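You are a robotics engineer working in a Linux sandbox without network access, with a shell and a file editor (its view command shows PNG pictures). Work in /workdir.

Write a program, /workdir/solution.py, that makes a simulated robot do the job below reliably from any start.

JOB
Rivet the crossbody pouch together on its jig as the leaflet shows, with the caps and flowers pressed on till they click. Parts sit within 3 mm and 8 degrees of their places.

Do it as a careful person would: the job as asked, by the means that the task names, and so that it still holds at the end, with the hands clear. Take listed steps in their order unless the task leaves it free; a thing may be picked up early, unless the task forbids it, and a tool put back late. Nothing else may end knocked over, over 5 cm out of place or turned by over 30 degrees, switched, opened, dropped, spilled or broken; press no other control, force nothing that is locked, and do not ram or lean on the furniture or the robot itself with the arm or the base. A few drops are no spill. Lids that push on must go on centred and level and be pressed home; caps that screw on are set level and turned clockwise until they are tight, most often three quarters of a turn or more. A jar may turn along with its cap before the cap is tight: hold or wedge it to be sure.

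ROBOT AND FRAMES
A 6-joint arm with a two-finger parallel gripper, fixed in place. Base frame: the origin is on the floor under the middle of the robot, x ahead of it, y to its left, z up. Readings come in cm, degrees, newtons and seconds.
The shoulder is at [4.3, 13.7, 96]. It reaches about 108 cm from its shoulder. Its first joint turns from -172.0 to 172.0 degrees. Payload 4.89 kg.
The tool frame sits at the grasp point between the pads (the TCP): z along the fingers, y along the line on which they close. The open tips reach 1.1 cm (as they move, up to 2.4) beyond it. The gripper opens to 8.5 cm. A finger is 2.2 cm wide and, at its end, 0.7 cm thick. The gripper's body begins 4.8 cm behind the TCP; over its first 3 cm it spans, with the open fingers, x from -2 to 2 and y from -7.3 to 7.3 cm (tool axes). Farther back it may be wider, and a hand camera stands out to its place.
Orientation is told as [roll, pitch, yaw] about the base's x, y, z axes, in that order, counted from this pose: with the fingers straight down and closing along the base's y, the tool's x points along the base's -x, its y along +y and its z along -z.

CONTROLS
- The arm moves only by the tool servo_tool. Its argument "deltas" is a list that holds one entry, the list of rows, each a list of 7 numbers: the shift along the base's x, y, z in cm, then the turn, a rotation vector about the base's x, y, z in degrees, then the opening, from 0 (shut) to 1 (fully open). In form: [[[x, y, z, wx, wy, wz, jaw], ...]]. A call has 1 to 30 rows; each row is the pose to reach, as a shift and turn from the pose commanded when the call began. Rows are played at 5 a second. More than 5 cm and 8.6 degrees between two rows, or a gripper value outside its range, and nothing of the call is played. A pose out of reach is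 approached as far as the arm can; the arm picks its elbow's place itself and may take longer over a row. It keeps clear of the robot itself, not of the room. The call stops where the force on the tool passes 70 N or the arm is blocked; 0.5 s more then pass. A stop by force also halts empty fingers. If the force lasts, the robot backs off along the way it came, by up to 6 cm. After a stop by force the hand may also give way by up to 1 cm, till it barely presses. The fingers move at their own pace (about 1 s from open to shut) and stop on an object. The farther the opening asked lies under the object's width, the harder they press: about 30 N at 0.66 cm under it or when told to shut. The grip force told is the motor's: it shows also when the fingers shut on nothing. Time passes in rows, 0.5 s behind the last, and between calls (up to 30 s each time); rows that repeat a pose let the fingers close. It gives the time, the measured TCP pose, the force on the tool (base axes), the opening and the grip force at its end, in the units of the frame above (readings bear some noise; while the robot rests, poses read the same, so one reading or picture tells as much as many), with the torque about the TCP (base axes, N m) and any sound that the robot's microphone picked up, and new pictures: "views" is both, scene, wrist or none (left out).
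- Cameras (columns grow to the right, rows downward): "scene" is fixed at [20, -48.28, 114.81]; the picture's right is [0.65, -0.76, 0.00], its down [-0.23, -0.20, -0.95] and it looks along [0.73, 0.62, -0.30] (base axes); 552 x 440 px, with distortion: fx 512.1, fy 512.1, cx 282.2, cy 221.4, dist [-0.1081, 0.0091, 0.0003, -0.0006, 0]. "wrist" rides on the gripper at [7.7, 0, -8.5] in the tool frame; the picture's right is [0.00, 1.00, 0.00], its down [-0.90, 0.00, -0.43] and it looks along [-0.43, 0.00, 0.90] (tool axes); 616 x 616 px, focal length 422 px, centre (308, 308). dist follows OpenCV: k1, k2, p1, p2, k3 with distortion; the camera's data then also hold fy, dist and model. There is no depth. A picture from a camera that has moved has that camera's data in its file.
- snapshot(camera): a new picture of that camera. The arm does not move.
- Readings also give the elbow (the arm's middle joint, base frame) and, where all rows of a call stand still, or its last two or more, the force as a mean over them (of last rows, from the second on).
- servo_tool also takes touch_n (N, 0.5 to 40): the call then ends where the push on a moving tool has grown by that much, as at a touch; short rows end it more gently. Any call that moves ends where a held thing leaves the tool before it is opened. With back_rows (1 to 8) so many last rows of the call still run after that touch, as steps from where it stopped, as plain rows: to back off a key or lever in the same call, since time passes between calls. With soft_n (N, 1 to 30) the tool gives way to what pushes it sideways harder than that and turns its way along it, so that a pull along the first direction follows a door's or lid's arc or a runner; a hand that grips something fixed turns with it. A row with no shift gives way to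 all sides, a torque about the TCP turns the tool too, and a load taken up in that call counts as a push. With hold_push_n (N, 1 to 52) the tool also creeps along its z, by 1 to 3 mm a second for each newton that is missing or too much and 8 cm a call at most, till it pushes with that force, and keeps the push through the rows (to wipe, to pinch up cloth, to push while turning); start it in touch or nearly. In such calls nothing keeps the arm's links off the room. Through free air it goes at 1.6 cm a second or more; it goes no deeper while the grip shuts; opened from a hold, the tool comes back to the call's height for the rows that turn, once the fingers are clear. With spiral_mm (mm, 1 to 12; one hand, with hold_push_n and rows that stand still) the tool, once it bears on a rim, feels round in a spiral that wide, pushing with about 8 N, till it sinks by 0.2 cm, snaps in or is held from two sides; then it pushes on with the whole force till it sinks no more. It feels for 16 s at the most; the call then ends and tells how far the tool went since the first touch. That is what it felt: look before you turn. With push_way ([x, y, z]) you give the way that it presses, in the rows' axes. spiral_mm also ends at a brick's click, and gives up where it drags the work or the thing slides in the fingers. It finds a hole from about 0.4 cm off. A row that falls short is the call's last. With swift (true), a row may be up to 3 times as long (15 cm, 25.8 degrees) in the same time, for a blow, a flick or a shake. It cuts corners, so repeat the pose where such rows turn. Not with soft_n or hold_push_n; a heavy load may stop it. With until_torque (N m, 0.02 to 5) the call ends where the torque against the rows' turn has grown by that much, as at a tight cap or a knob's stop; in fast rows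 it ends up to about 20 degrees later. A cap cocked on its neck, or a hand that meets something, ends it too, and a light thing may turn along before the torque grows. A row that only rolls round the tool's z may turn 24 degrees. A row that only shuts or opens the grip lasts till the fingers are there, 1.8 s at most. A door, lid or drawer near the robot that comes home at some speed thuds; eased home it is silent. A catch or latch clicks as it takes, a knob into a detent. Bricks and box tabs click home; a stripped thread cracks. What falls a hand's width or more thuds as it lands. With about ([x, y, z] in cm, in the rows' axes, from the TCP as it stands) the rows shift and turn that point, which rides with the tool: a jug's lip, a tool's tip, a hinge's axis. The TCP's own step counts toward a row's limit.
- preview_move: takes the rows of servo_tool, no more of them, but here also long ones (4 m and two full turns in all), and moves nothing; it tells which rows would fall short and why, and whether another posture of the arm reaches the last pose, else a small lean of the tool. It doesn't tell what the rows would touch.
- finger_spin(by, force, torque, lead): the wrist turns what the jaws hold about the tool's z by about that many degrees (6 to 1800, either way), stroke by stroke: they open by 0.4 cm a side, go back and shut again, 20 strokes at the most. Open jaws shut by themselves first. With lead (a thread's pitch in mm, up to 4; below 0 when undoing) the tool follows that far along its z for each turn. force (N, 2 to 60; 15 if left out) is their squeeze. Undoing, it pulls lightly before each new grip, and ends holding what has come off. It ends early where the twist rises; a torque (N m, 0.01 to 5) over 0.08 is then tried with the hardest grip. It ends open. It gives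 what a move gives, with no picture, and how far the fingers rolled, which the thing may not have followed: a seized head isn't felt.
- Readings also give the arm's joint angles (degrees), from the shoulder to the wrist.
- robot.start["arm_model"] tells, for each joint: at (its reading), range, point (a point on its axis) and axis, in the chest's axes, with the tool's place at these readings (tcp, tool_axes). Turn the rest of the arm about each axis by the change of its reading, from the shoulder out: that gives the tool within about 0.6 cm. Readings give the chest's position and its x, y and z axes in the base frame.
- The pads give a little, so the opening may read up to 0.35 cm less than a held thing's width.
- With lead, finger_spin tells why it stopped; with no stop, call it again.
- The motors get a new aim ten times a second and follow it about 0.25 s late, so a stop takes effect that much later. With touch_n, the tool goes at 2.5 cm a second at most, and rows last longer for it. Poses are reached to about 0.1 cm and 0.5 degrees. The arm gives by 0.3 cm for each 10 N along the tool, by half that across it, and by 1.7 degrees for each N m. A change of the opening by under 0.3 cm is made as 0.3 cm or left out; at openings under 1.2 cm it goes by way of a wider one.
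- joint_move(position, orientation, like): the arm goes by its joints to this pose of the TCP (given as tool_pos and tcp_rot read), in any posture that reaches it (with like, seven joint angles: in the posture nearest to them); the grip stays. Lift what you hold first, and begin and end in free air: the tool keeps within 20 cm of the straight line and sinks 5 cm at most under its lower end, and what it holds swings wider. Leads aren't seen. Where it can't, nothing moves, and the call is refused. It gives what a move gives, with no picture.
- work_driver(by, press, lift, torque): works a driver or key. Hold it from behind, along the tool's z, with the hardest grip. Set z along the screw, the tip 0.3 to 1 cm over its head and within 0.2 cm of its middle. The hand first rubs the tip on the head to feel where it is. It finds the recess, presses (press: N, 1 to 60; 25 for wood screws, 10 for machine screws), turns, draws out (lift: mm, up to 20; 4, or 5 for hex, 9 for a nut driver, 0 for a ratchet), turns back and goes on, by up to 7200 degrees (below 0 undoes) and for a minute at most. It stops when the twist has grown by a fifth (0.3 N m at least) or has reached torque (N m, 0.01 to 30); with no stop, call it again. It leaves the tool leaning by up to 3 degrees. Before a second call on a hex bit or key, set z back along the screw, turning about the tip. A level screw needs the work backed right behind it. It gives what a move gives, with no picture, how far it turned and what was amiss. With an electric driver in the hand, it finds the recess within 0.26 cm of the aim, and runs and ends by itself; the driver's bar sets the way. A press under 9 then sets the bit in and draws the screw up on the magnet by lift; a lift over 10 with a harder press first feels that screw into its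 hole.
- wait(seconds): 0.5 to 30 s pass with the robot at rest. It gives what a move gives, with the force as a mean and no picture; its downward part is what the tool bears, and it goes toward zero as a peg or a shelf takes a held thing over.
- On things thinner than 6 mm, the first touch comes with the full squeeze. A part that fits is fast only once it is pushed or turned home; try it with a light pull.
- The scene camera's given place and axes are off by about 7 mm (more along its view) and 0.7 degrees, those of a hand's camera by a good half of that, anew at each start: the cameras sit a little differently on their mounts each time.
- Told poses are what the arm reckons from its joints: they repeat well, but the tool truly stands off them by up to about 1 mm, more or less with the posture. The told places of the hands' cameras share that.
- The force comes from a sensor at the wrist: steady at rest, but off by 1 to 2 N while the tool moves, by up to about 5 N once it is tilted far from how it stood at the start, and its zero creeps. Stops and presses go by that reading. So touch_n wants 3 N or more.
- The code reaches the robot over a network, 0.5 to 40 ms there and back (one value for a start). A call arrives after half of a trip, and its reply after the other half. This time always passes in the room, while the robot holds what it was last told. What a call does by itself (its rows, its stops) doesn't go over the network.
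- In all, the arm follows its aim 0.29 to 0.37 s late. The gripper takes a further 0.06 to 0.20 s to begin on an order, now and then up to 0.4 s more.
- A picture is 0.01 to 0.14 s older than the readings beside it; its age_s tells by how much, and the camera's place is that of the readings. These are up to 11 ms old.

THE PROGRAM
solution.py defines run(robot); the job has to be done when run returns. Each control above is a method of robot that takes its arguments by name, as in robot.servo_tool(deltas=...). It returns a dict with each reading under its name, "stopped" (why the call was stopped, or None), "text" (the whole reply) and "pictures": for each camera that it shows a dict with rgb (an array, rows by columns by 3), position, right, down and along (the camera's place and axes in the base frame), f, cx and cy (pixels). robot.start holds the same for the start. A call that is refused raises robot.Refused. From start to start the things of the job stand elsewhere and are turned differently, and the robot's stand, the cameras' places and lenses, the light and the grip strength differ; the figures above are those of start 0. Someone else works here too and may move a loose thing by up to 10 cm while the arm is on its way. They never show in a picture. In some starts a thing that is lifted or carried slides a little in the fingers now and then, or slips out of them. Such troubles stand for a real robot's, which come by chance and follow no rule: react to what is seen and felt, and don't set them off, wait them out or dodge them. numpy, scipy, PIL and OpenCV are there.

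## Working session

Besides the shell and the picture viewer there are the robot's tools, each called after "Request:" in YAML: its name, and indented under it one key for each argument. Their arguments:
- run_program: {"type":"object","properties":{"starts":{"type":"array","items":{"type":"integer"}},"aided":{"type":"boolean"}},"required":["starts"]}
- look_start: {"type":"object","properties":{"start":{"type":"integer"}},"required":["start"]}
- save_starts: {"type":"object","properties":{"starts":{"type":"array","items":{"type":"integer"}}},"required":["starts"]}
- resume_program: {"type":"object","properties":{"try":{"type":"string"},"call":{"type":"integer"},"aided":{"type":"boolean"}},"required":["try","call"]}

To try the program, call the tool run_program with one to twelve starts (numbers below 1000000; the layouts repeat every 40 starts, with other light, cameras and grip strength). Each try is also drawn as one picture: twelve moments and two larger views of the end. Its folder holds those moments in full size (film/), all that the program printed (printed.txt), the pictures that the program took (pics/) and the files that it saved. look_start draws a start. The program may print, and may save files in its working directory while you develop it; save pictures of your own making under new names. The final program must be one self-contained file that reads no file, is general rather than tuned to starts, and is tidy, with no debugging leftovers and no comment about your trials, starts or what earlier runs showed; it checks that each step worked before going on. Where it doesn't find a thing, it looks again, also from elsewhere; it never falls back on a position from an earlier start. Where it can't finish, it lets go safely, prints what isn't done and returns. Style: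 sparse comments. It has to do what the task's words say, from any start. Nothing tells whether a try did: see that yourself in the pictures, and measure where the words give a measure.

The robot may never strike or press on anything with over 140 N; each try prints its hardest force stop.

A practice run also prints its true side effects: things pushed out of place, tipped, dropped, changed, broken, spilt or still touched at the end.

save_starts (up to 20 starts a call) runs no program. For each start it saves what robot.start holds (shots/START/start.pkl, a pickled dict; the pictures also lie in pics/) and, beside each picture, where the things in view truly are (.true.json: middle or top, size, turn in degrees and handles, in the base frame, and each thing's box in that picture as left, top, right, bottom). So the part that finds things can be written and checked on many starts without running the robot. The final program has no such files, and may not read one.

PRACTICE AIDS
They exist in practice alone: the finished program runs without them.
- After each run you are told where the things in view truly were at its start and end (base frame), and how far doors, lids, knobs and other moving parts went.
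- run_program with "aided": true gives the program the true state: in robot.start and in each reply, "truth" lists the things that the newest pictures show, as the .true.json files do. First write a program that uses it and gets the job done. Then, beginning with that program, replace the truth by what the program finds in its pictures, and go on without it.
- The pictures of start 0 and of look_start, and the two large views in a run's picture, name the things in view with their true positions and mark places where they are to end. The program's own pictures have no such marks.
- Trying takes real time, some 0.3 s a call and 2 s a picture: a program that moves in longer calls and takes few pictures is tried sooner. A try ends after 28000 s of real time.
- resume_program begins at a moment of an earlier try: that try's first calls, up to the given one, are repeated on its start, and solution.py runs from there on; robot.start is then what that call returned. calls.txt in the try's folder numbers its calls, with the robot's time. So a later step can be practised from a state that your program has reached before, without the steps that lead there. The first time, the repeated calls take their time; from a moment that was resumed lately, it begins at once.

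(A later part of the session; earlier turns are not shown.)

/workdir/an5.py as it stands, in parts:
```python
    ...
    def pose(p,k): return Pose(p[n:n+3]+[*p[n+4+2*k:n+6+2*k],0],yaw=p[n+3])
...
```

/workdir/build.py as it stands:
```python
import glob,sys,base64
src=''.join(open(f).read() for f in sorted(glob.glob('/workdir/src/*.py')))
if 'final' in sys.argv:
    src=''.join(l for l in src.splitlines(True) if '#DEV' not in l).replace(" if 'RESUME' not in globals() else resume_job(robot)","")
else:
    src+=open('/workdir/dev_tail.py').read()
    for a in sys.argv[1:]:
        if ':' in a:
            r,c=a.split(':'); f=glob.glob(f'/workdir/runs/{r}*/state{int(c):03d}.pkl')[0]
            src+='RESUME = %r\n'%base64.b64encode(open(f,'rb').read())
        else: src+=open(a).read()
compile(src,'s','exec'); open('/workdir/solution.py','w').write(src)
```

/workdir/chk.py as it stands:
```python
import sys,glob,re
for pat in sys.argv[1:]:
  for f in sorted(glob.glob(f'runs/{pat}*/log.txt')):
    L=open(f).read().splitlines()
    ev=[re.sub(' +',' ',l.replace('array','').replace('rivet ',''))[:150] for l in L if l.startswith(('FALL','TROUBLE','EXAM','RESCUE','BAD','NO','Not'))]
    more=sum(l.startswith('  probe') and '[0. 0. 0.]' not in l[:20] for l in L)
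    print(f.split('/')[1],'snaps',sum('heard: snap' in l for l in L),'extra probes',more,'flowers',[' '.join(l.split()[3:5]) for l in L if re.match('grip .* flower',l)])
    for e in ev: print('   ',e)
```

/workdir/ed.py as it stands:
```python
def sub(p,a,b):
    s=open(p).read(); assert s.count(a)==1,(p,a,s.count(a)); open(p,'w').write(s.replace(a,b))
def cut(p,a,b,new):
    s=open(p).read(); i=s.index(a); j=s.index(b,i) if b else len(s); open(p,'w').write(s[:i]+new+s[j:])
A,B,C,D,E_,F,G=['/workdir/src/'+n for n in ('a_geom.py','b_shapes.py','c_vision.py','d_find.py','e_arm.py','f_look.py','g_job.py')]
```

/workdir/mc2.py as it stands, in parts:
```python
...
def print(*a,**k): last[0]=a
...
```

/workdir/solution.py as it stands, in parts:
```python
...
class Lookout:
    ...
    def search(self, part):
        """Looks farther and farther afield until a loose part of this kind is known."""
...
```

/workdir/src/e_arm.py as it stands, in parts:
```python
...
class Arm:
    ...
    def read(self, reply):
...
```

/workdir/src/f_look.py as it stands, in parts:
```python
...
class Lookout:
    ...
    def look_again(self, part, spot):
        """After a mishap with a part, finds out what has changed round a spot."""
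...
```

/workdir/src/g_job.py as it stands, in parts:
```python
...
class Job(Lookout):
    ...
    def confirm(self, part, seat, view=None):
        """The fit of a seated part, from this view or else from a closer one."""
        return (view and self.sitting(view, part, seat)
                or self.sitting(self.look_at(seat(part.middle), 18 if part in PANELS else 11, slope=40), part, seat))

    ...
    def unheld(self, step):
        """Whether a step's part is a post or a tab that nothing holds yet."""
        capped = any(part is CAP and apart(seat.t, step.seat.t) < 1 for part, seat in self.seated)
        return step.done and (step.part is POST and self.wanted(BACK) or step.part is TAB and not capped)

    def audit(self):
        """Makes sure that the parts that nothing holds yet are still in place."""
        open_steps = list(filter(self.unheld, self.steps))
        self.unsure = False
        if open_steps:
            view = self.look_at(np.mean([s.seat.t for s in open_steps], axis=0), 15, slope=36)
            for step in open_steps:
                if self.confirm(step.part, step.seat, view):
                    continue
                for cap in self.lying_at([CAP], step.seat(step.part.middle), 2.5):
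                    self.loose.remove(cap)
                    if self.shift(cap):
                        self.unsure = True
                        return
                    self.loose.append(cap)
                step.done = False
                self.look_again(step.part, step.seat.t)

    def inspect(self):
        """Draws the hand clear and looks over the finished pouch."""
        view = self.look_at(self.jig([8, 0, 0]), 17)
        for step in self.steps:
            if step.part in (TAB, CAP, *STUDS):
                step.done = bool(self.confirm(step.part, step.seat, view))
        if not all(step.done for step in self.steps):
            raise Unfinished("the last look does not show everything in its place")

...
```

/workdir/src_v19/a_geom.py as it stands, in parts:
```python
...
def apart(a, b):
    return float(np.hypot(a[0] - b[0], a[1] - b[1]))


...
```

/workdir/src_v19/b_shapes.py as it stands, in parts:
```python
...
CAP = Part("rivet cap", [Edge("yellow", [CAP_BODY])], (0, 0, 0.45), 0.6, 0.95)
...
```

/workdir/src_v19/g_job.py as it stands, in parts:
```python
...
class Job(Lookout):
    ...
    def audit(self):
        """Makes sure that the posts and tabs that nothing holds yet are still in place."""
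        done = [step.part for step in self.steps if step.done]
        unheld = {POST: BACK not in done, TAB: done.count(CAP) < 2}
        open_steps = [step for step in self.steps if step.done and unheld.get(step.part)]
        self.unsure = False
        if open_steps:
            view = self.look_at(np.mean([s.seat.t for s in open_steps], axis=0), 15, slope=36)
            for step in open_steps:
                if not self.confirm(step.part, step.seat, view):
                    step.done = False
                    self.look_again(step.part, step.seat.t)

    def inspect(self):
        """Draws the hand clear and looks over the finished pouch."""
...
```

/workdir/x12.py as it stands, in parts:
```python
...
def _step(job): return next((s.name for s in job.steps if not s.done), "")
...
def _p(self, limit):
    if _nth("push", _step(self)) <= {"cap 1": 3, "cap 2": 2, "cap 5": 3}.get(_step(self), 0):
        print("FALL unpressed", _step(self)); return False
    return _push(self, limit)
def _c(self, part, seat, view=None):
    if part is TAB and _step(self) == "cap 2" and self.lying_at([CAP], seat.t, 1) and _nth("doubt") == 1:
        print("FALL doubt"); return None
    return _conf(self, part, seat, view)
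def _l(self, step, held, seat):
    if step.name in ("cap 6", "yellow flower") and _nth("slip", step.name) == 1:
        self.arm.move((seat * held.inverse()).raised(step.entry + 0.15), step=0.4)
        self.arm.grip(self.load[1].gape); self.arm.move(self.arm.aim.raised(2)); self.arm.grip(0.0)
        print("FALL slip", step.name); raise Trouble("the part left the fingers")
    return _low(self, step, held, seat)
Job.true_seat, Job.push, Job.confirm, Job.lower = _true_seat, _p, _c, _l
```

Request:
run_program:
  starts: [4001,4014,4027]

```text
start 4001: the program ran to its end; ended at 976 s after 502 calls; force stops 0; side effects: none; picture: runs/072_start4001/film.png
truly, at the start (base frame, cm): rivet post middle [70.2, -10.7, 76.3], turned -90.0 degrees; rivet post middle [70.2, -14.9, 76.3], turned -90.0 degrees; rivet post middle [70.2, -19.1, 76.3], turned -90.0 degrees; rivet post middle [74.4, -10.7, 76.3], turned -90.0 degrees; rivet post middle [74.4, -14.9, 76.3], turned -90.0 degrees; rivet post middle [74.4, -19.1, 76.3], turned -90.0 degrees; back panel middle [77.9, 42.3, 76.2], turned -93.0 degrees; tall pocket middle [76.7, 28.3, 76.2], turned -93.0 degrees; short pocket middle [81.9, -30.0, 76.2], turned -90.0 degrees; strap tab middle [71.2, -26.1, 76.0], turned -90.0 degrees; strap tab middle [71.2, -33.1, 76.0], turned -90.0 degrees; rivet cap middle [78.6, -10.7, 76.0], turned -90.0 degrees; rivet cap middle [78.6, -14.9, 76.0], turned -90.0 degrees; rivet cap middle [78.6, -19.1, 76.0], turned -90.0 degrees; rivet cap middle [82.8, -10.7, 76.0], turned -90.0 degrees; rivet cap middle [82.8, -14.9, 76.0], turned -90.0 degrees
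truly, at the end (base frame, cm): rivet post middle [84.8, 10.9, 77.0], turned -90.0 degrees; rivet post middle [84.8, 2.1, 77.0], turned -94.0 degrees; rivet post middle [88.8, 2.1, 77.0], turned -91.0 degrees; back panel middle [84.0, 6.5, 77.1], turned -90.0 degrees; tall pocket middle [82.1, 6.5, 77.3], turned -90.0 degrees; short pocket middle [80.1, 6.5, 77.6], turned -90.0 degrees; strap tab middle [88.7, 13.0, 77.5], turned 94.0 degrees; strap tab middle [88.8, 0.0, 77.5], turned -92.0 degrees; rivet cap middle [78.6, -10.7, 76.0], turned -90.0 degrees; rivet cap middle [78.6, -14.9, 76.0], turned -90.0 degrees; rivet cap middle [88.9, 10.9, 77.8], turned -88.0 degrees; rivet cap middle [82.8, -14.9, 76.0], turned -90.0 degrees; felt flower middle [86.5, -11.5, 76.1], turned -90.0 degrees; felt flower middle [86.5, -17.5, 76.1], turned -90.0 degrees; rivet jig middle [84.0, 6.5, 76.1], turned -90.0 degrees; crossbody pouch leaflet middle [108.5, 6.5, 88.3], turned -90.0 degrees
Not done: cap 1, cap 2, cap 3, cap 4, cap 5, cap 6, yellow flower, pink flower (the cap 1 would not go into its place).

start 4014: the program ran to its end; ended at 1198 s after 615 calls; force stops 0; side effects: none; picture: runs/072_start4014/film.png
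truly, at the start (base frame, cm): rivet post middle [70.3, 0.4, 76.3], turned -92.0 degrees; rivet post middle [70.2, -3.8, 76.3], turned -92.0 degrees; rivet post middle [70.1, -8.0, 76.3], turned -92.0 degrees; rivet post middle [74.5, 0.3, 76.3], turned -92.0 degrees; rivet post middle [74.4, -3.9, 76.3], turned -92.0 degrees; rivet post middle [74.3, -8.1, 76.3], turned -92.0 degrees; back panel middle [76.7, 50.3, 76.2], turned -90.0 degrees; tall pocket middle [76.2, 36.3, 76.2], turned -90.0 degrees; short pocket middle [81.5, -19.2, 76.2], turned -92.0 degrees; strap tab middle [71.0, -15.0, 76.0], turned -92.0 degrees; strap tab middle [70.8, -22.0, 76.0], turned -92.0 degrees; rivet cap middle [78.7, 0.2, 76.0], turned -92.0 degrees; rivet cap middle [78.6, -4.0, 76.0], turned -92.0 degrees; rivet cap middle [78.5, -8.2, 76.0], turned -92.0 degrees; rivet cap middle [82.9, 0.1, 76.0], turned -92.0 degrees; rivet cap middle [82.8, -4.1, 76.0], turned -92.0 degrees
truly, at the end (base frame, cm): rivet post middle [75.3, 12.1, 77.0], turned -92.0 degrees; back panel middle [84.0, 16.5, 77.1], turned -90.0 degrees; tall pocket middle [82.1, 16.4, 77.3], turned -90.0 degrees; short pocket middle [80.1, 16.4, 77.6], turned -90.0 degrees; strap tab middle [88.7, 23.0, 77.5], turned 91.0 degrees; strap tab middle [88.9, 9.8, 77.5], turned -90.0 degrees; rivet cap middle [88.8, 12.0, 77.7], turned -23.0 degrees; rivet cap middle [84.8, 12.1, 77.7], turned -94.0 degrees; rivet cap middle [75.4, 20.9, 77.8], turned -112.0 degrees; rivet cap middle [88.8, 20.9, 77.7], turned -123.0 degrees; rivet cap middle [84.8, 20.9, 77.7], turned -92.0 degrees; rivet cap middle [82.7, -8.3, 76.0], turned -92.0 degrees; felt flower middle [86.6, -0.8, 76.1], turned -92.0 degrees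; felt flower middle [86.5, -6.8, 76.1], turned -92.0 degrees; rivet jig middle [84.0, 16.5, 76.1], turned -90.0 degrees; panel tray middle [76.6, 43.3, 75.6], turned -90.0 degrees
Not done: cap 5, cap 6, yellow flower, pink flower (the cap 5 would not go into its place).

start 4027: the program ran to its end; ended at 3578 s after 799 calls; force stops 0; side effects: none; picture: runs/072_start4027/film.png
truly, at the start (base frame, cm): rivet post middle [65.2, -0.7, 76.3], turned -90.0 degrees; rivet post middle [65.2, -4.9, 76.3], turned -90.0 degrees; rivet post middle [65.2, -9.1, 76.3], turned -90.0 degrees; rivet post middle [69.4, -0.7, 76.3], turned -90.0 degrees; rivet post middle [69.4, -4.9, 76.3], turned -90.0 degrees; rivet post middle [69.4, -9.1, 76.3], turned -90.0 degrees; back panel middle [73.0, 52.5, 76.2], turned -90.0 degrees; tall pocket middle [72.6, 38.5, 76.2], turned -90.0 degrees; short pocket middle [76.9, -20.0, 76.2], turned -90.0 degrees; strap tab middle [66.2, -16.1, 76.0], turned -90.0 degrees; strap tab middle [66.2, -23.1, 76.0], turned -90.0 degrees; rivet cap middle [73.6, -0.7, 76.0], turned -90.0 degrees; rivet cap middle [73.6, -4.9, 76.0], turned -90.0 degrees; rivet cap middle [73.6, -9.1, 76.0], turned -90.0 degrees; rivet cap middle [77.8, -0.7, 76.0], turned -90.0 degrees; rivet cap middle [77.8, -4.9, 76.0], turned -90.0 degrees
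truly, at the end (base frame, cm): rivet post middle [73.8, 5.9, 75.8], turned -94.0 degrees; rivet post middle [70.3, 12.1, 77.1], turned -78.0 degrees; rivet post middle [70.5, 20.6, 76.7], turned -175.0 degrees; back panel middle [61.3, -14.0, 76.8], turned -94.0 degrees; tall pocket middle [59.4, -13.9, 76.4], turned -94.0 degrees; short pocket middle [57.4, -13.7, 76.1], turned -94.0 degrees; strap tab middle [65.1, -8.1, 78.3], turned 113.0 degrees; strap tab middle [65.4, -20.9, 78.3], turned -87.0 degrees; rivet cap middle [65.2, -18.9, 78.8], turned 63.0 degrees; rivet cap middle [65.9, -10.0, 78.9], turned -66.0 degrees; rivet cap middle [77.8, -4.9, 76.0], turned -90.0 degrees; rivet cap middle [77.8, -9.1, 76.0], turned -90.0 degrees; felt flower middle [81.6, -1.5, 76.1], turned -90.0 degrees; felt flower middle [81.6, -7.4, 76.1], turned -90.0 degrees; rivet tray middle [73.0, -12.5, 75.6], turned -90.0 degrees; pressing board middle [98.5, -19.5, 75.6], turned -90.0 degrees
Not done: right tab, cap 2, cap 3, cap 4, cap 5, cap 6, yellow flower, pink flower (no strap tab could be found).
```

```bash
cd /workdir && cp final_v19.py solution.py; python chk.py 072 | grep -v EXAM | cut -c1-120 | head -90
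```

```text
072_start4001 snaps 1 extra probes 0 flowers []
    TROUBLE post 4 the part left the fingers v18 [ 9.4 -4.35 4.24] 0.0
    FALL unpressed cap 1
    FALL unpressed cap 1
    FALL unpressed cap 1
    Not done: cap 1, cap 2, cap 3, cap 4, cap 5, cap 6, yellow flower, pink flower (the cap 1 would not go into its plac
072_start4014 snaps 5 extra probes 7 flowers []
    FALL unpressed cap 1
    FALL unpressed cap 1
    FALL unpressed cap 1
    FALL unpressed cap 2
    FALL unpressed cap 2
    FALL doubt
    RESCUE cap (1.2, 0.35, np.float64(0.14)) 0.0 -75 1 0 to [ -2.91 -18.14 1.65]
    BAD v68 cap [ 0.04 -0.35 0. ] 0.15999372799543854 -0.00018009250175055058 [0.16]
    FALL misaim cap 3
    FALL misaim cap 4
    TROUBLE cap 4 the cap 4 will not go in v74 [ 9.01 -4.09 4.4 ] 1.2
    BAD v80 cap [-0.07 -0.3 -0. ] 0.09209994822337013 -0.00011406571479710692 [0.11]
    FALL unpressed cap 5
    FALL unpressed cap 5
    FALL unpressed cap 5
    Not done: cap 5, cap 6, yellow flower, pink flower (the cap 5 would not go into its place).
072_start4027 snaps 2 extra probes 1 flowers []
    FALL unpressed cap 1
    FALL unpressed cap 1
    FALL unpressed cap 1
    FALL unpressed cap 2
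    FALL unpressed cap 2
    FALL doubt
    RESCUE cap (1.2, 0.35, np.float64(0.14)) 0.0 -105 1 0 to [ -3.04 -19.18 1.65]
    BAD v75 strap tab [ 0.01 -0.05 0. ] 0.5025958384481869 1.4303303313000697 [0.09 0.05]
    BAD v76 strap tab [-0.19 -0.38 -0. ] 1.2294300079709037 3.2490503794477377 [0.09 0.06]
    RESCUE strap tab (1.05, 0.45, 0.0) 0.0 90 18.0 0 to [ -4.68 -25.56 2.02]
    RESCUE strap tab (1.05, 0.45, 0.0) 0.0 90 18.0 0 to [ -4.66 -28.78 2.02]
    RESCUE strap tab (1.05, 0.45, 0.0) 0.0 90 18.0 0 to [ -4.3 -31.97 2.02]
    RESCUE strap tab (1.05, 0.45, 0.0) 0.0 90 18.0 0 to [ -4.68 -35.17 2.02]
    RESCUE strap tab (2.85, 0.45, 0.0) 0.0 0 18.0 0 to [ -4.53 -27.5 1.89]
    TROUBLE right tab something is in the fingers' way v147 [ 1.59 -21.57 1.99] 3.79
    RESCUE strap tab (1.05, 0.45, 0.0) 0.0 -90 18.0 0 to [ -4.41 -27.16 2.02]
    NOTRAY (20.369564056396484, 20.897480010986328)
    NOTRAY (20.358848571777344, 21.090747833251953)
    NOTRAY (20.289588928222656, 21.0147705078125)
    TROUBLE right tab the strap tab is not where it was v178 [ -4.75 -26.98 6.74] 1.44
    NOTRAY (20.30292510986328, 20.82068634033203)
    NOTRAY (20.344934463500977, 21.036008834838867)
    NOTRAY (20.323503494262695, 20.996475219726562)
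    TROUBLE right tab the strap tab is not where it was v195 [ -5.22 -26.96 6.66] 1.48
    NOTRAY (20.292078018188477, 20.864961624145508)
    NOTRAY (20.23575210571289, 21.026288986206055)
    NOTRAY (20.23446273803711, 21.115543365478516)
    RESCUE strap tab (1.05, 0.45, 0.0) 0.0 -90 18.0 0 to [ -4.4 -38.36 2.02]
    RESCUE strap tab (1.05, 0.45, 0.0) 0.0 90 18.0 0 to [ 0.11 -33.55 2.02]
    RESCUE strap tab (1.05, 0.45, 0.0) 0.0 90 18.0 0 to [ -4.66 -25.54 2.02]
    NOTRAY (20.31412124633789, 22.77231216430664)
    NOTRAY (20.37693214416504, 22.822843551635742)
    NOTRAY (20.287290573120117, 22.818166732788086)
    RESCUE strap tab (1.05, 0.45, 0.0) 0.0 90 18.0 0 to [ -1.06 -31.14 2.02]
    RESCUE strap tab (1.05, 0.45, 0.0) 0.0 90 18.0 0 to [ -4.72 -26.34 2.02]
    TROUBLE right tab the strap tab is not where it was v311 [ -4.74 -26.36 5.03] 1.44
    TROUBLE right tab the strap tab is not where it was v347 [ -5.17 -26.25 5.03] 1.4
    RESCUE strap tab (1.05, 0.45, 0.0) 0.0 -90 18.0 0 to [ -0.79 -31.13 2.02]
    BAD v394 strap tab [0.28 0.06 0.16] 0.5960424390843098 2.7831249689950823 [0.13 0.77]
    BAD v395 strap tab [ 0.11 -0.03 0.19] 1.9387144173240298 5.221036090274367 [0.13 0.78]
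    RESCUE strap tab (2.85, 0.45, 0.0) 0.0 180 18.0 0 to [ -0.92 -31.73 3.47]
    RESCUE strap tab (1.05, 0.45, 0.0) 0.0 90 18.0 0 to [ -4.67 -38.36 2.02]
    RESCUE strap tab (1.05, 0.45, 0.0) 0.0 90 18.0 0 to [ 0.53 -33.55 2.02]
    RESCUE strap tab (1.05, 0.45, 0.0) 0.0 90 18.0 0 to [ -4.68 -38.35 2.02]
    Not done: right tab, cap 2, cap 3, cap 4, cap 5, cap 6, yellow flower, pink flower (no strap tab could be found).
```

```bash
cd /workdir && cmp solution.py final_v19.py && echo "solution.py = final_v19" ; awk '/FALL unpressed/{f=1} f' runs/072_start4001/log.txt | cut -c1-150 | grep -v "twist\|^plan" | head -62
```

```text
solution.py = final_v19
FALL unpressed cap 1
   ! 321.3 ['heard: snap'] [-1.24 -0.05  0.99]
after v56 rivet cap [88.83 10.99 77.3 ] d [0.07 0.   0.  ] [ 0.11 -0.89  0.  ] [1.] [82]
  tips [ 0.04 -0.05 -0.02] [ 0.  -0.3  1.5]
FALL unpressed cap 1
note v57 [] odd [('back panel', 4.4, 0.1), ('back panel', 6.8, -6.9), ('back panel', 4.4, 0.1), ('rivet post', 13.2, -11.5)]
== step 11 call 152 t 331.5
after v58 strap tab [88.88 10.99 76.85] d [ 0.11 -0.    0.02] [ 0.23 -0.09  0.55] [0.59 0.99 0.07] [153 105  27]
after v58 strap tab [88.88  2.03 76.84] d [ 0.03 -0.15  0.02] [-0.42  0.1  -2.01] [0.63 0.9  0.12] [150 105  26]
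== step 11 call 153 t 333.5
after v59 rivet cap [88.81 10.99 77.29] d [0.06 0.   0.  ] [ 0.37 -0.67 -0.  ] [0.94] [80]
  tips [0.06 0.   0.  ] [-0.5 -0.5  2. ]
FALL unpressed cap 1
== step 11 call 157 t 341.6
close v60 rivet cap [88.81 11.02 77.29] d [-0.    0.03 -0.  ] [ 0. -0.  0.] [0.99] [80]
grip rivet cap 1.18 25.3 [-0.    0.01  0.03] [-0.93  0.    0.9 ] 73.7
hand v61 rivet cap [88.8  11.04 78.46] d [0.02 0.   0.  ] [-0.01 -0.09  0.01] [1.] [51]
mark v61 post's tip [88.75 10.99 76.07] d [0. 0. 0.] [0. 0. 0.] [0.] [24]
  probe [0. 0. 0.] [-0.01  0.03  0.74] [0.01 0.02 0.12] [-0.01 -0.09  0.01] [-0.7  0.2  1.4]
  push 1.1 [ 0.   -0.03 -0.04] [-1.5  0.6 18.8]
after v62 rivet cap [88.77 10.95 77.29] d [ 0.02 -0.04 -0.  ] [-0.01 -0.87  0.  ] [1.] [82]
  tips [ 0.01 -0.01 -0.04] [0.4 0.2 2. ]
  push 1.1 [ 0.02  0.03 -0.11] [-0.2 -0.3 18.6]
  push 1.5 [ 0.06  0.02 -0.12] [-0.7 -0.2 24.9]
  push 1.9 [ 0.08 -0.03 -0.16] [-1.2  0.1 31.9]
note v63 [] odd [('back panel', 4.4, 0.1), ('back panel', 4.4, 8.2), ('back panel', 4.5, 0.1), ('rivet post', 13.3, -11.5)]
== step 11 call 178 t 379.3
after v64 strap tab [88.89 10.97 76.84] d [ 0.13 -0.02  0.03] [ 0.43 -0.51  0.17] [0.55 1.   0.19] [152 105  27]
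after v64 strap tab [88.95  2.17 76.81] d [ 0.08 -0.01  0.  ] [-0.76 -0.07 -2.78] [0.64 0.9  0.11] [151 105  27]
== step 11 call 179 t 381.4
after v65 rivet cap [88.8  10.97 77.3 ] d [ 0.04 -0.03  0.  ] [ 0.71 -0.83  0.  ] [0.99] [80]
  tips [-0.    0.03 -0.  ] [ 0.1 -0.4  1.6]
  push 1.1 [ 0.07 -0.03 -0.13] [-0.8  0.2 18.9]
  push 1.5 [ 0.05 -0.01 -0.14] [-1.  -0.5 24.1]
  push 1.9 [ 0.07 -0.01 -0.16] [-1.9 -0.8 30.9]
== step 11 call 187 t 396.2
close v66 rivet cap [88.82 10.96 77.3 ] d [ 0.03 -0.01 -0.  ] [ 0. -0. -0.] [1.] [80]
grip rivet cap 1.18 24.6 [-0.03 -0.    0.03] [-0.73  0.18  1.31] 73.7
hand v67 rivet cap [88.8  11.   78.44] d [-0.02 -0.    0.  ] [-0.02 -0.07  0.02] [0.98] [52]
mark v67 post's tip [88.75 10.99 76.07] d [0. 0. 0.] [0. 0. 0.] [0.] [22]
  probe [0. 0. 0.] [0.03 0.   0.77] [ 0.04 -0.01  0.15] [-0.02 -0.07  0.02] [-1.   0.   1.6]
  push 1.1 [-0.02  0.   -0.03] [-1.1 -0.4 18.8]
after v68 rivet cap [88.76 10.98 77.29] d [ 0.   -0.02  0.  ] [ 1.29 -0.68 -0.  ] [0.94] [82]
  tips [-0.04 -0.04 -0.04] [-0.1 -0.1  1.7]
  push 1.1 [ 0.02 -0.   -0.13] [-0.7 -1.1 18.7]
  push 1.5 [ 0.04 -0.01 -0.15] [-0.8 -1.2 25.7]
  push 1.9 [ 0.05 -0.04 -0.13] [-2.2 -1.2 32.5]
note v69 [] odd [('back panel', 4.4, 0.1), ('back panel', 4.3, 8.2), ('back panel', 4.5, 0.1), ('rivet post', 13.3, -11.5)]
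== step 11 call 207 t 432.4
after v70 strap tab [88.89 10.98 76.8 ] d [ 0.06 -0.01 -0.01] [ 0.65 -0.15  2.04] [0.58 0.97 0.26] [153 109  27]
after v70 strap tab [88.92  2.18 76.82] d [ 0.06 -0.    0.01] [-0.51 -0.16 -2.71] [0.59 0.92 0.08] [150 106  26]
== step 11 call 208 t 434.5
after v71 rivet cap [88.84 11.01 77.3 ] d [0.08 0.01 0.  ] [ 0.58 -0.59  0.  ] [0.97] [80]
  tips [-0.02  0.01  0.01] [-0.2 -0.6  2.1]
  push 1.1 [ 0.02  0.01 -0.13] [-0.4 -1.3 18.4]
  push 1.5 [ 0.04 -0.03 -0.14] [-1.1 -0.8 25.4]
  push 1.9 [ 0.06 -0.04 -0.15] [-1.6 -1.  30.3]
== step 11 call 216 t 449.3
close v72 rivet cap [88.82 11.02 77.3 ] d [-0.02  0.01 -0.  ] [ 0. -0.  0.] [1.] [80]
grip rivet cap 1.18 25.2 [-0.    0.02 -0.01] [-0.85  0.2   0.87] 73.6
hand v73 rivet cap [88.72 10.95 78.42] d [-0. -0. -0.] [-0.03  0.03 -0.  ] [0.98] [50]
mark v73 post's tip [88.75 10.99 76.07] d [0. 0. 0.] [0. 0. 0.] [0.] [17]
```

```bash
cd /workdir && awk '/FALL unpressed cap 2/{f=1} f' runs/072_start4027/log.txt | cut -c1-150 | grep -v "twist\|^plan" | head -34
```

```text
FALL unpressed cap 2
   ! 346.1 ['heard: snap'] [-0.21 -0.61 -0.03]
after v58 rivet cap [83.93 12.24 77.38] d [ 0.1  -0.01  0.  ] [-0.2  -0.78 -0.  ] [0.97] [74]
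  tips [ 0.   -0.02 -0.01] [ 0.1 -1.   0.5]
FALL unpressed cap 2
note v59 [('pfl', 11.2, -18.0)] odd [('back panel', 4.4, -0.1), ('back panel', 6.9, 6.8), ('back panel', 4.5, -0.1), ('back panel', 3.7, 0.3), ('rivet
== step 12 call 167 t 356.3
FALL doubt
RESCUE rivet cap (1.2, 0.35, np.float64(0.14)) 0.0 -105 1 0 to [ -3.04 -19.18   1.65]
grip rivet cap 1.12 32.2 [ 0.01 -0.01  0.03] [ 0.15 -0.36  0.09] 66.8
   ! 374.7 ['stopped in row 3: the force on the tool changed by as much as was asked; the commanded pose now lies on the ro'] [-0.1  0.   1.4]
note v61 [('rca', -3.1, -18.3), ('rca', 7.0, -14.5)] odd [('back panel', 0.3, -15.4), ('yellow flower', -5.9, -22.1), ('yellow flower', 1.2, -15.1), (
note v62 [('rca', -2.8, -18.9), ('rca', 7.9, -15.7)] odd [('back panel', -2.4, -8.4), ('back panel', -2.3, -8.4), ('back panel', -2.3, -7.7), ('yellow
EXAMINED v65 rivet post [ -2.76 -18.95  -0.43] [('rivet cap', array([ -3.76, -18.91,   0.58]), 19, 29, 2.06)]
EXAMINED v68 rivet post [ -6.25 -22.13  -0.38] []
EXAMINED v71 yellow flower [  2.49 -20.12  -0.38] []
EXAMINED v74 rivet post [  2.49 -20.12  -0.38] []
== step 12 call 190 t 460.1
after v75 strap tab [83.87 12.19 76.92] d [ 0.06 -0.05  0.02] [-0.49 -0.12  1.43] [0.09 0.05 0.32] [151 102  28]
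BAD v75 strap tab [ 0.01 -0.05  0.  ] 0.5025958384481869 1.4303303313000697 [0.09 0.05]
after v76 strap tab [83.67 11.87 76.91] d [-0.08 -0.37  0.03] [-0.73 -0.99  3.26] [0.09 0.06 0.24] [200 140  34]
BAD v76 strap tab [-0.19 -0.38 -0.  ] 1.2294300079709037 3.2490503794477377 [0.09 0.06]
note v77 [] odd [('yellow flower', 8.9, -15.1), ('rivet post', 8.9, -15.1), ('rivet post', 9.1, -5.7), ('rivet post', 13.5, 11.6)]
EXAMINED v80 rivet post [ 9.07 -5.69  0.5 ] []
EXAMINED v83 yellow flower [  8.86 -15.1   -0.38] []
EXAMINED v86 rivet post [  8.86 -15.1   -0.38] []
== step 11 call 202 t 540.8
note v87 [('rca', 7.1, -14.5)] odd [('back panel', 0.4, -15.3), ('yellow flower', -5.9, -22.1), ('yellow flower', 1.2, -15.1), ('yellow flower', 2.2, 
EXAMINED v90 rivet post [ -5.89 -22.12  -0.38] [('strap tab', array([ -3.73, -18.93,   0.35]), 17, -123, 1.8)]
RESCUE strap tab (1.05, 0.45, 0.0) 0.0 90 18.0 0 to [ -4.68 -25.56   2.02]
grip strap tab 1.12 33.1 [ 0.04 -0.   -0.02] [0.35 0.62 0.45] 127.6
   ! 570.7 ['stopped in row 4: the force on the tool changed by as much as was asked; the commanded pose now lies on the ro'] [0.3 0.3 0.7]
note v91 [('rca', -3.7, -22.2), ('rca', 2.0, -14.6), ('rca', 3.3, -21.3)] odd [('back panel', -7.8, -15.8), ('back panel', -7.7, -15.7), ('back panel'
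note v92 [('spo', -8.8, -13.9), ('rca', -3.3, -22.5), ('rca', 2.5, -14.8)] odd [('yellow flower', 1.3, -20.7), ('rivet post', -4.1, -26.7), ('rivet po
```

```bash
cd /workdir && for r in 071_start4001 071_start4014 071_start4027 071_start4036 072_start4014; do echo $r; grep -E "FALL unpressed|FALL doubt|heard|^mark.*tip|^  push" runs/$r/log.txt | awk '/FALL unpressed/{f=1} f' | cut -c1-110 | sed -E 's/^mark (v[0-9]+).*\] (\[[^]]*\] \[[^]]*\])$/mark \1 \2/' | head -$([ $r = 072_start4014 ] && echo 30 || echo 3); done
```

```text
071_start4001
FALL unpressed
   ! 447.9 ['heard: snap'] [-0.68 -0.3   1.26]
FALL unpressed
071_start4014
FALL unpressed
FALL unpressed
mark v91 [0.21] [14]
071_start4027
FALL unpressed
   ! 401.7 ['heard: snap'] [-0.27 -0.35  0.41]
FALL unpressed
071_start4036
FALL unpressed
FALL unpressed
mark v88 [0.4] [15]
072_start4014
FALL unpressed cap 1
FALL unpressed cap 1
FALL unpressed cap 1
mark v55 [1.] [18]
  push 1.1 [-0.01 -0.01 -0.28] [ 0.5 -1.6 13.4]
  push 1.5 [-0.03 -0.02 -0.33] [-0.9 -2.4 20. ]
   ! 337.2 ['heard: snap'] [ 0.7 -0.9 15.7]
  push 1.1 [-0.01 -0.03 -0.16] [ 0.7 -0.9 15.7]
mark v58 [1.] [17]
FALL unpressed cap 2
FALL unpressed cap 2
FALL doubt
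mark v70 [1.] [14]
   ! 427.6 ['heard: snap'] [-0.4 -0.9 15.4]
  push 1.1 [-0.04  0.01 -0.18] [-0.4 -0.9 15.4]
mark v72 [1.] [24]
   ! 454.9 ['heard: snap'] [-0.8 -4.1 18.3]
  push 1.1 [ 0.01 -0.06 -0.17] [-0.8 -4.1 18.3]
mark v74 [1.] [18]
mark v82 [1.] [17]
   ! 540.7 ['heard: snap'] [-2.  -1.1 18.8]
  push 1.1 [-0.02 -0.02 -0.13] [-2.  -1.1 18.8]
mark v84 [1.] [16]
FALL unpressed cap 5
   ! 562.1 ['heard: snap'] [-0.26 -1.1   0.32]
FALL unpressed cap 5
FALL unpressed cap 5
mark v89 [0.] [18]
  push 1.1 [ 0.04 -0.03 -0.3 ] [-0.6 -1.6 14.6]
  push 1.5 [ 0.04 -0.02 -0.35] [-2.  -2.  22.3]
```

```bash
cd /workdir
python - <<'E'
from ed import *
sub(G,'''        capped = any(part is CAP and apart(seat.t, step.seat.t) < 1 for part, seat in self.seated)
''','''        capped = any(part is CAP and apart(pose.t, step.seat.t) < 0.5 for part, pose in self.things)
''')
cut(G,'''                if self.confirm(step.part, step.seat, view):
                    continue''','''    def inspect(self):''','''                if not self.confirm(step.part, step.seat, view):
                    step.done = False
                    self.look_again(step.part, step.seat.t)

''')
s=open('x12.py').read()
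s=s.replace('''print("FALL unpressed", _step(self)); return False''','''print("FALL unpressed", _step(self), self.arm.clicked); return self.arm.clicked''')
i=s.index('def _c('); j=s.index('def _l(')
s=s[:i]+s[j:]
s=s.replace('Job.true_seat, Job.push, Job.confirm, Job.lower = _true_seat, _p, _c, _l','Job.true_seat, Job.push, Job.lower = _true_seat, _p, _l')
open('x12.py','w').write(s)
E
diff <(cat src_v19/*.py) <(cat src/*.py) | grep -v "#DEV" | grep '^>' | cut -c1-130; python build.py x12.py
```

```text
>         self.robot, self.clicked, self.held_width = robot, False, None
>         self.clicked |= any(line.startswith("heard") and ("snap" in line or "click" in line)
>                             for line in reply["text"].splitlines())
>         self.snaps = part is CAP or part in STUDS
>         self.begun = self.done = False
>         beside = [(other, pose) for other, pose in self.things if apart(pose.t, found.place) > 0.5]
>         close = refit(self.view().without(beside), found, 0.5)
>         self.let_go(part, grip)
>     def let_go(self, part, grip):
>         entry = step.entry
>         for offset in PROBES if part is POST else PROBES[:7]:  # wider probes could drag a post from its socket
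>             if height < depth + max((entry - depth) / 2, 0.15):
>             entry = max(entry, height)
>         arm, start = self.arm, self.arm.aim
>             if arm.clicked or arm.force[2] > limit:
>         return arm.clicked
>     def press(self, found):
>         arm, goal = self.arm, self.tips_on(found.pose([0, 0, found.part.height]))
>         """The fit of a part that is seen to sit on its seat, or None. A flower may be turned on its stud."""
>         return found if sits else None
>     def confirm(self, part, seat, view=None):
>         """The fit of a seated part, from this view or else from a closer one."""
>         return (view and self.sitting(view, part, seat)
>     def straighten(self, found, seat):
>         part, grip = found.part, GRIPS[found.part]
>             askew = found and wrap(found.pose.yaw - seat.yaw, 60)
>             tool = grip.tool(Pose(found.pose.t, yaw=seat.yaw + askew), 0, LEAN)
>             self.arm.move(self.arm.aim.turned(turn([0, 0, -askew]), found.pose.t))
>             self.let_go(part, grip)
>             found = self.confirm(part, seat, self.view())
>         return found
> 
>     def fasten(self, step, seat, view=None):
>         """Checks that a part sits on its seat, and presses it home if it snaps on. Without a click, it is loose."""
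>         seat = seat.raised(step.rest * step.snaps)
>         found = self.confirm(step.part, seat, view)
>         if found and step.part in STUDS:
>             found = self.straighten(found, seat)
>         if found:
>             step.done, found.examined = not step.snaps or self.press(found), True
>             self.loose = [f for f in self.loose if f not in self.lying_at([step.part], found.place, 1)]
>             self.loose += [] if step.done else [found]
> 
>     def unheld(self, step):
>         """Whether a step's part is a post or a tab that nothing holds yet."""
>         capped = any(part is CAP and apart(pose.t, step.seat.t) < 0.5 for part, pose in self.things)
>         return step.done and (step.part is POST and self.wanted(BACK) or step.part is TAB and not capped)
>         """Makes sure that the parts that nothing holds yet are still in place."""
>         open_steps = list(filter(self.unheld, self.steps))
>         if step.begun and step.snaps:  # the part may have been left on its seat
>             step.begun = False
>             self.fasten(step, step.seat)
>             return
>         step.begun, self.arm.clicked = True, False
>         self.let_go(part, GRIPS[part])
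>         if not step.done:
>             self.fasten(step, seat, self.view())
```

Request:
run_program:
  starts: [4001,4014,4027]

```text
start 4001: the program ran to its end; ended at 626 s after 289 calls; force stops 0; side effects: none; picture: runs/073_start4001/film.png
truly, at the start (base frame, cm): rivet post middle [70.2, -10.7, 76.3], turned -90.0 degrees; rivet post middle [70.2, -14.9, 76.3], turned -90.0 degrees; rivet post middle [70.2, -19.1, 76.3], turned -90.0 degrees; rivet post middle [74.4, -10.7, 76.3], turned -90.0 degrees; rivet post middle [74.4, -14.9, 76.3], turned -90.0 degrees; rivet post middle [74.4, -19.1, 76.3], turned -90.0 degrees; back panel middle [77.9, 42.3, 76.2], turned -93.0 degrees; tall pocket middle [76.7, 28.3, 76.2], turned -93.0 degrees; short pocket middle [81.9, -30.0, 76.2], turned -90.0 degrees; strap tab middle [71.2, -26.1, 76.0], turned -90.0 degrees; strap tab middle [71.2, -33.1, 76.0], turned -90.0 degrees; rivet cap middle [78.6, -10.7, 76.0], turned -90.0 degrees; rivet cap middle [78.6, -14.9, 76.0], turned -90.0 degrees; rivet cap middle [78.6, -19.1, 76.0], turned -90.0 degrees; rivet cap middle [82.8, -10.7, 76.0], turned -90.0 degrees; rivet cap middle [82.8, -14.9, 76.0], turned -90.0 degrees
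truly, at the end (base frame, cm): back panel middle [84.1, 6.5, 77.1], turned -90.0 degrees; tall pocket middle [82.2, 6.5, 77.3], turned -90.0 degrees; short pocket middle [80.2, 6.5, 77.6], turned -90.0 degrees; strap tab middle [88.8, 13.0, 77.5], turned 90.0 degrees; strap tab middle [88.8, -0.1, 77.5], turned -92.0 degrees; rivet cap middle [88.9, 2.1, 77.8], turned -90.0 degrees; rivet cap middle [84.9, 2.1, 77.7], turned -68.0 degrees; rivet cap middle [75.4, 10.9, 77.7], turned -89.0 degrees; rivet cap middle [88.9, 10.9, 77.8], turned -89.0 degrees; rivet cap middle [84.9, 10.9, 77.7], turned -90.0 degrees; rivet cap middle [75.4, 2.1, 77.7], turned -89.0 degrees; felt flower middle [78.3, 8.1, 77.8], turned -90.0 degrees; felt flower middle [80.1, 4.6, 77.8], turned -90.0 degrees; rivet jig middle [84.0, 6.5, 76.1], turned -90.0 degrees; crossbody pouch leaflet middle [108.5, 6.5, 88.3], turned -90.0 degrees; panel tray middle [77.5, 35.3, 75.6], turned -93.0 degrees
Done: the pouch is riveted together.

start 4014: the program ran to its end; ended at 616 s after 295 calls; force stops 0; side effects: none; picture: runs/073_start4014/film.png
truly, at the start (base frame, cm): rivet post middle [70.3, 0.4, 76.3], turned -92.0 degrees; rivet post middle [70.2, -3.8, 76.3], turned -92.0 degrees; rivet post middle [70.1, -8.0, 76.3], turned -92.0 degrees; rivet post middle [74.5, 0.3, 76.3], turned -92.0 degrees; rivet post middle [74.4, -3.9, 76.3], turned -92.0 degrees; rivet post middle [74.3, -8.1, 76.3], turned -92.0 degrees; back panel middle [76.7, 50.3, 76.2], turned -90.0 degrees; tall pocket middle [76.2, 36.3, 76.2], turned -90.0 degrees; short pocket middle [81.5, -19.2, 76.2], turned -92.0 degrees; strap tab middle [71.0, -15.0, 76.0], turned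 -92.0 degrees; strap tab middle [70.8, -22.0, 76.0], turned -92.0 degrees; rivet cap middle [78.7, 0.2, 76.0], turned -92.0 degrees; rivet cap middle [78.6, -4.0, 76.0], turned -92.0 degrees; rivet cap middle [78.5, -8.2, 76.0], turned -92.0 degrees; rivet cap middle [82.9, 0.1, 76.0], turned -92.0 degrees; rivet cap middle [82.8, -4.1, 76.0], turned -92.0 degrees
truly, at the end (base frame, cm): back panel middle [84.1, 16.5, 77.1], turned -90.0 degrees; tall pocket middle [82.2, 16.6, 77.3], turned -90.0 degrees; short pocket middle [80.2, 16.6, 77.6], turned -90.0 degrees; strap tab middle [88.7, 23.1, 77.5], turned 91.0 degrees; strap tab middle [88.8, 9.9, 77.5], turned -91.0 degrees; rivet cap middle [88.8, 12.1, 77.7], turned -92.0 degrees; rivet cap middle [84.8, 12.1, 77.7], turned -92.0 degrees; rivet cap middle [75.4, 20.9, 77.7], turned -83.0 degrees; rivet cap middle [88.8, 20.9, 77.7], turned -99.0 degrees; rivet cap middle [84.9, 20.9, 77.7], turned -92.0 degrees; rivet cap middle [75.4, 12.1, 77.7], turned -94.0 degrees; felt flower middle [78.3, 18.2, 77.8], turned -91.0 degrees; felt flower middle [80.1, 14.7, 77.8], turned -89.0 degrees; rivet jig middle [84.0, 16.5, 76.1], turned -90.0 degrees; crossbody pouch leaflet middle [108.5, 16.5, 88.3], turned -90.0 degrees; panel tray middle [76.7, 43.3, 75.6], turned -90.0 degrees
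Done: the pouch is riveted together.

start 4027: the program ran to its end; ended at 621 s after 295 calls; force stops 0; side effects: none; picture: runs/073_start4027/film.png
truly, at the start (base frame, cm): rivet post middle [65.2, -0.7, 76.3], turned -90.0 degrees; rivet post middle [65.2, -4.9, 76.3], turned -90.0 degrees; rivet post middle [65.2, -9.1, 76.3], turned -90.0 degrees; rivet post middle [69.4, -0.7, 76.3], turned -90.0 degrees; rivet post middle [69.4, -4.9, 76.3], turned -90.0 degrees; rivet post middle [69.4, -9.1, 76.3], turned -90.0 degrees; back panel middle [73.0, 52.5, 76.2], turned -90.0 degrees; tall pocket middle [72.6, 38.5, 76.2], turned -90.0 degrees; short pocket middle [76.9, -20.0, 76.2], turned -90.0 degrees; strap tab middle [66.2, -16.1, 76.0], turned -90.0 degrees; strap tab middle [66.2, -23.1, 76.0], turned -90.0 degrees; rivet cap middle [73.6, -0.7, 76.0], turned -90.0 degrees; rivet cap middle [73.6, -4.9, 76.0], turned -90.0 degrees; rivet cap middle [73.6, -9.1, 76.0], turned -90.0 degrees; rivet cap middle [77.8, -0.7, 76.0], turned -90.0 degrees; rivet cap middle [77.8, -4.9, 76.0], turned -90.0 degrees
truly, at the end (base frame, cm): back panel middle [79.1, 16.6, 77.1], turned -90.0 degrees; tall pocket middle [77.2, 16.5, 77.3], turned -90.0 degrees; short pocket middle [75.2, 16.5, 77.6], turned -90.0 degrees; strap tab middle [83.7, 23.1, 77.5], turned 91.0 degrees; strap tab middle [83.8, 9.9, 77.5], turned -92.0 degrees; rivet cap middle [83.8, 12.1, 77.7], turned -91.0 degrees; rivet cap middle [79.8, 12.1, 77.7], turned -90.0 degrees; rivet cap middle [70.4, 20.9, 77.8], turned -89.0 degrees; rivet cap middle [83.8, 20.9, 77.7], turned -90.0 degrees; rivet cap middle [79.8, 20.9, 77.7], turned -89.0 degrees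; rivet cap middle [70.3, 12.1, 77.7], turned -90.0 degrees; felt flower middle [73.3, 18.1, 77.8], turned -93.0 degrees; felt flower middle [75.1, 14.6, 77.8], turned -91.0 degrees; rivet jig middle [79.0, 16.5, 76.1], turned -90.0 degrees; crossbody pouch leaflet middle [103.5, 16.5, 88.3], turned -90.0 degrees; rivet tray middle [73.0, -12.5, 75.6], turned -90.0 degrees
Done: the pouch is riveted together.
```

```bash
cd /workdir && cp final_v19.py solution.py; python chk.py 073 | grep -v "EXAM" | cut -c1-100 | head -60
```

```text
073_start4001 snaps 8 extra probes 4 flowers ['2.18 13.2', '2.18 12.6']
    TROUBLE post 1 the part left the fingers v9 [ -1.12 -17.18 3.81] 0.0
    TROUBLE left tab the part left the fingers v47 [ -1.74 -15.34 5.28] 0.0
    FALL unpressed cap 1 False
    FALL unpressed cap 1 True
    FALL unpressed cap 2 False
    FALL unpressed cap 2 True
    FALL misaim cap 3
    FALL misaim cap 4
    FALL unpressed cap 5 False
    FALL unpressed cap 5 False
    FALL unpressed cap 5 False
    FALL slip cap 6
    TROUBLE cap 6 the part left the fingers v78 [-0.19 -4.37 6.36] 0.0
    FALL slip yellow flower
    TROUBLE yellow flower the part left the fingers v85 [ 4.11 -1.8 6.2 ] 0.0
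    FALL misaim pink flower
073_start4014 snaps 8 extra probes 2 flowers ['2.16 15.6', '2.16 15.0']
    FALL unpressed cap 1 False
    FALL unpressed cap 1 False
    FALL unpressed cap 1 False
    FALL unpressed cap 2 False
    FALL unpressed cap 2 False
    FALL misaim cap 3
    FALL misaim cap 4
    FALL unpressed cap 5 False
    FALL unpressed cap 5 False
    FALL unpressed cap 5 False
    FALL slip cap 6
    TROUBLE cap 6 the part left the fingers v75 [-0.12 -4.36 6.31] 0.0
    FALL slip yellow flower
    TROUBLE yellow flower the part left the fingers v82 [ 3.91 -1.86 6.15] 0.0
    FALL misaim pink flower
073_start4027 snaps 8 extra probes 6 flowers ['2.16 14.9', '2.16 14.7']
    FALL unpressed cap 1 False
    FALL unpressed cap 1 False
    FALL unpressed cap 1 False
    FALL unpressed cap 2 False
    FALL unpressed cap 2 False
    FALL misaim cap 3
    FALL misaim cap 4
    TROUBLE cap 4 the cap 4 will not go in v64 [ 9.07 -4.13 4.48] 1.2
    BAD v70 cap [ 0.02 -0.29 0. ] 0.20933354236071935 -0.00016298322429975087 [0.1]
    FALL unpressed cap 5 False
    FALL unpressed cap 5 True
    FALL slip cap 6
    TROUBLE cap 6 the part left the fingers v77 [-0.15 -4.32 6.34] 0.0
    FALL slip yellow flower
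    TROUBLE yellow flower the part left the fingers v84 [ 4.09 -1.88 6.23] 0.0
    FALL misaim pink flower
```

```bash
cd /workdir && cp -r src src_v20 && python build.py final && cp solution.py final_v20.py && python - <<'E'
import ast,re,collections
s=open('solution.py').read()
print('lines',s.count('\n'),'max',max(map(len,s.splitlines())))
print([l.strip() for l in s.splitlines() if re.search(r'DEV|log_|open\(|pickle|RESUME|truth|print\(',l)])
t=ast.parse(s)
defs={n.name for n in ast.walk(t) if isinstance(n,(ast.FunctionDef,ast.ClassDef))}|{x.id for n in t.body if isinstance(n,ast.Assign) for g in n.targets for x in ast.walk(g) if isinstance(x,ast.Name)}
w=collections.Counter(re.findall(r'\w+',s)); print('unused',[d for d in defs if w[d]<2 and not d.startswith('__')])
E
```

```text
lines 1637 max 120
['print(f"{step.name.capitalize()}: {reason}. Trying again.")', 'print(f"Not done: {\', \'.join(left) or \'the last look\'} ({reason}).")', 'print("Done: the pouch is riveted together.")']
unused ['run']
```

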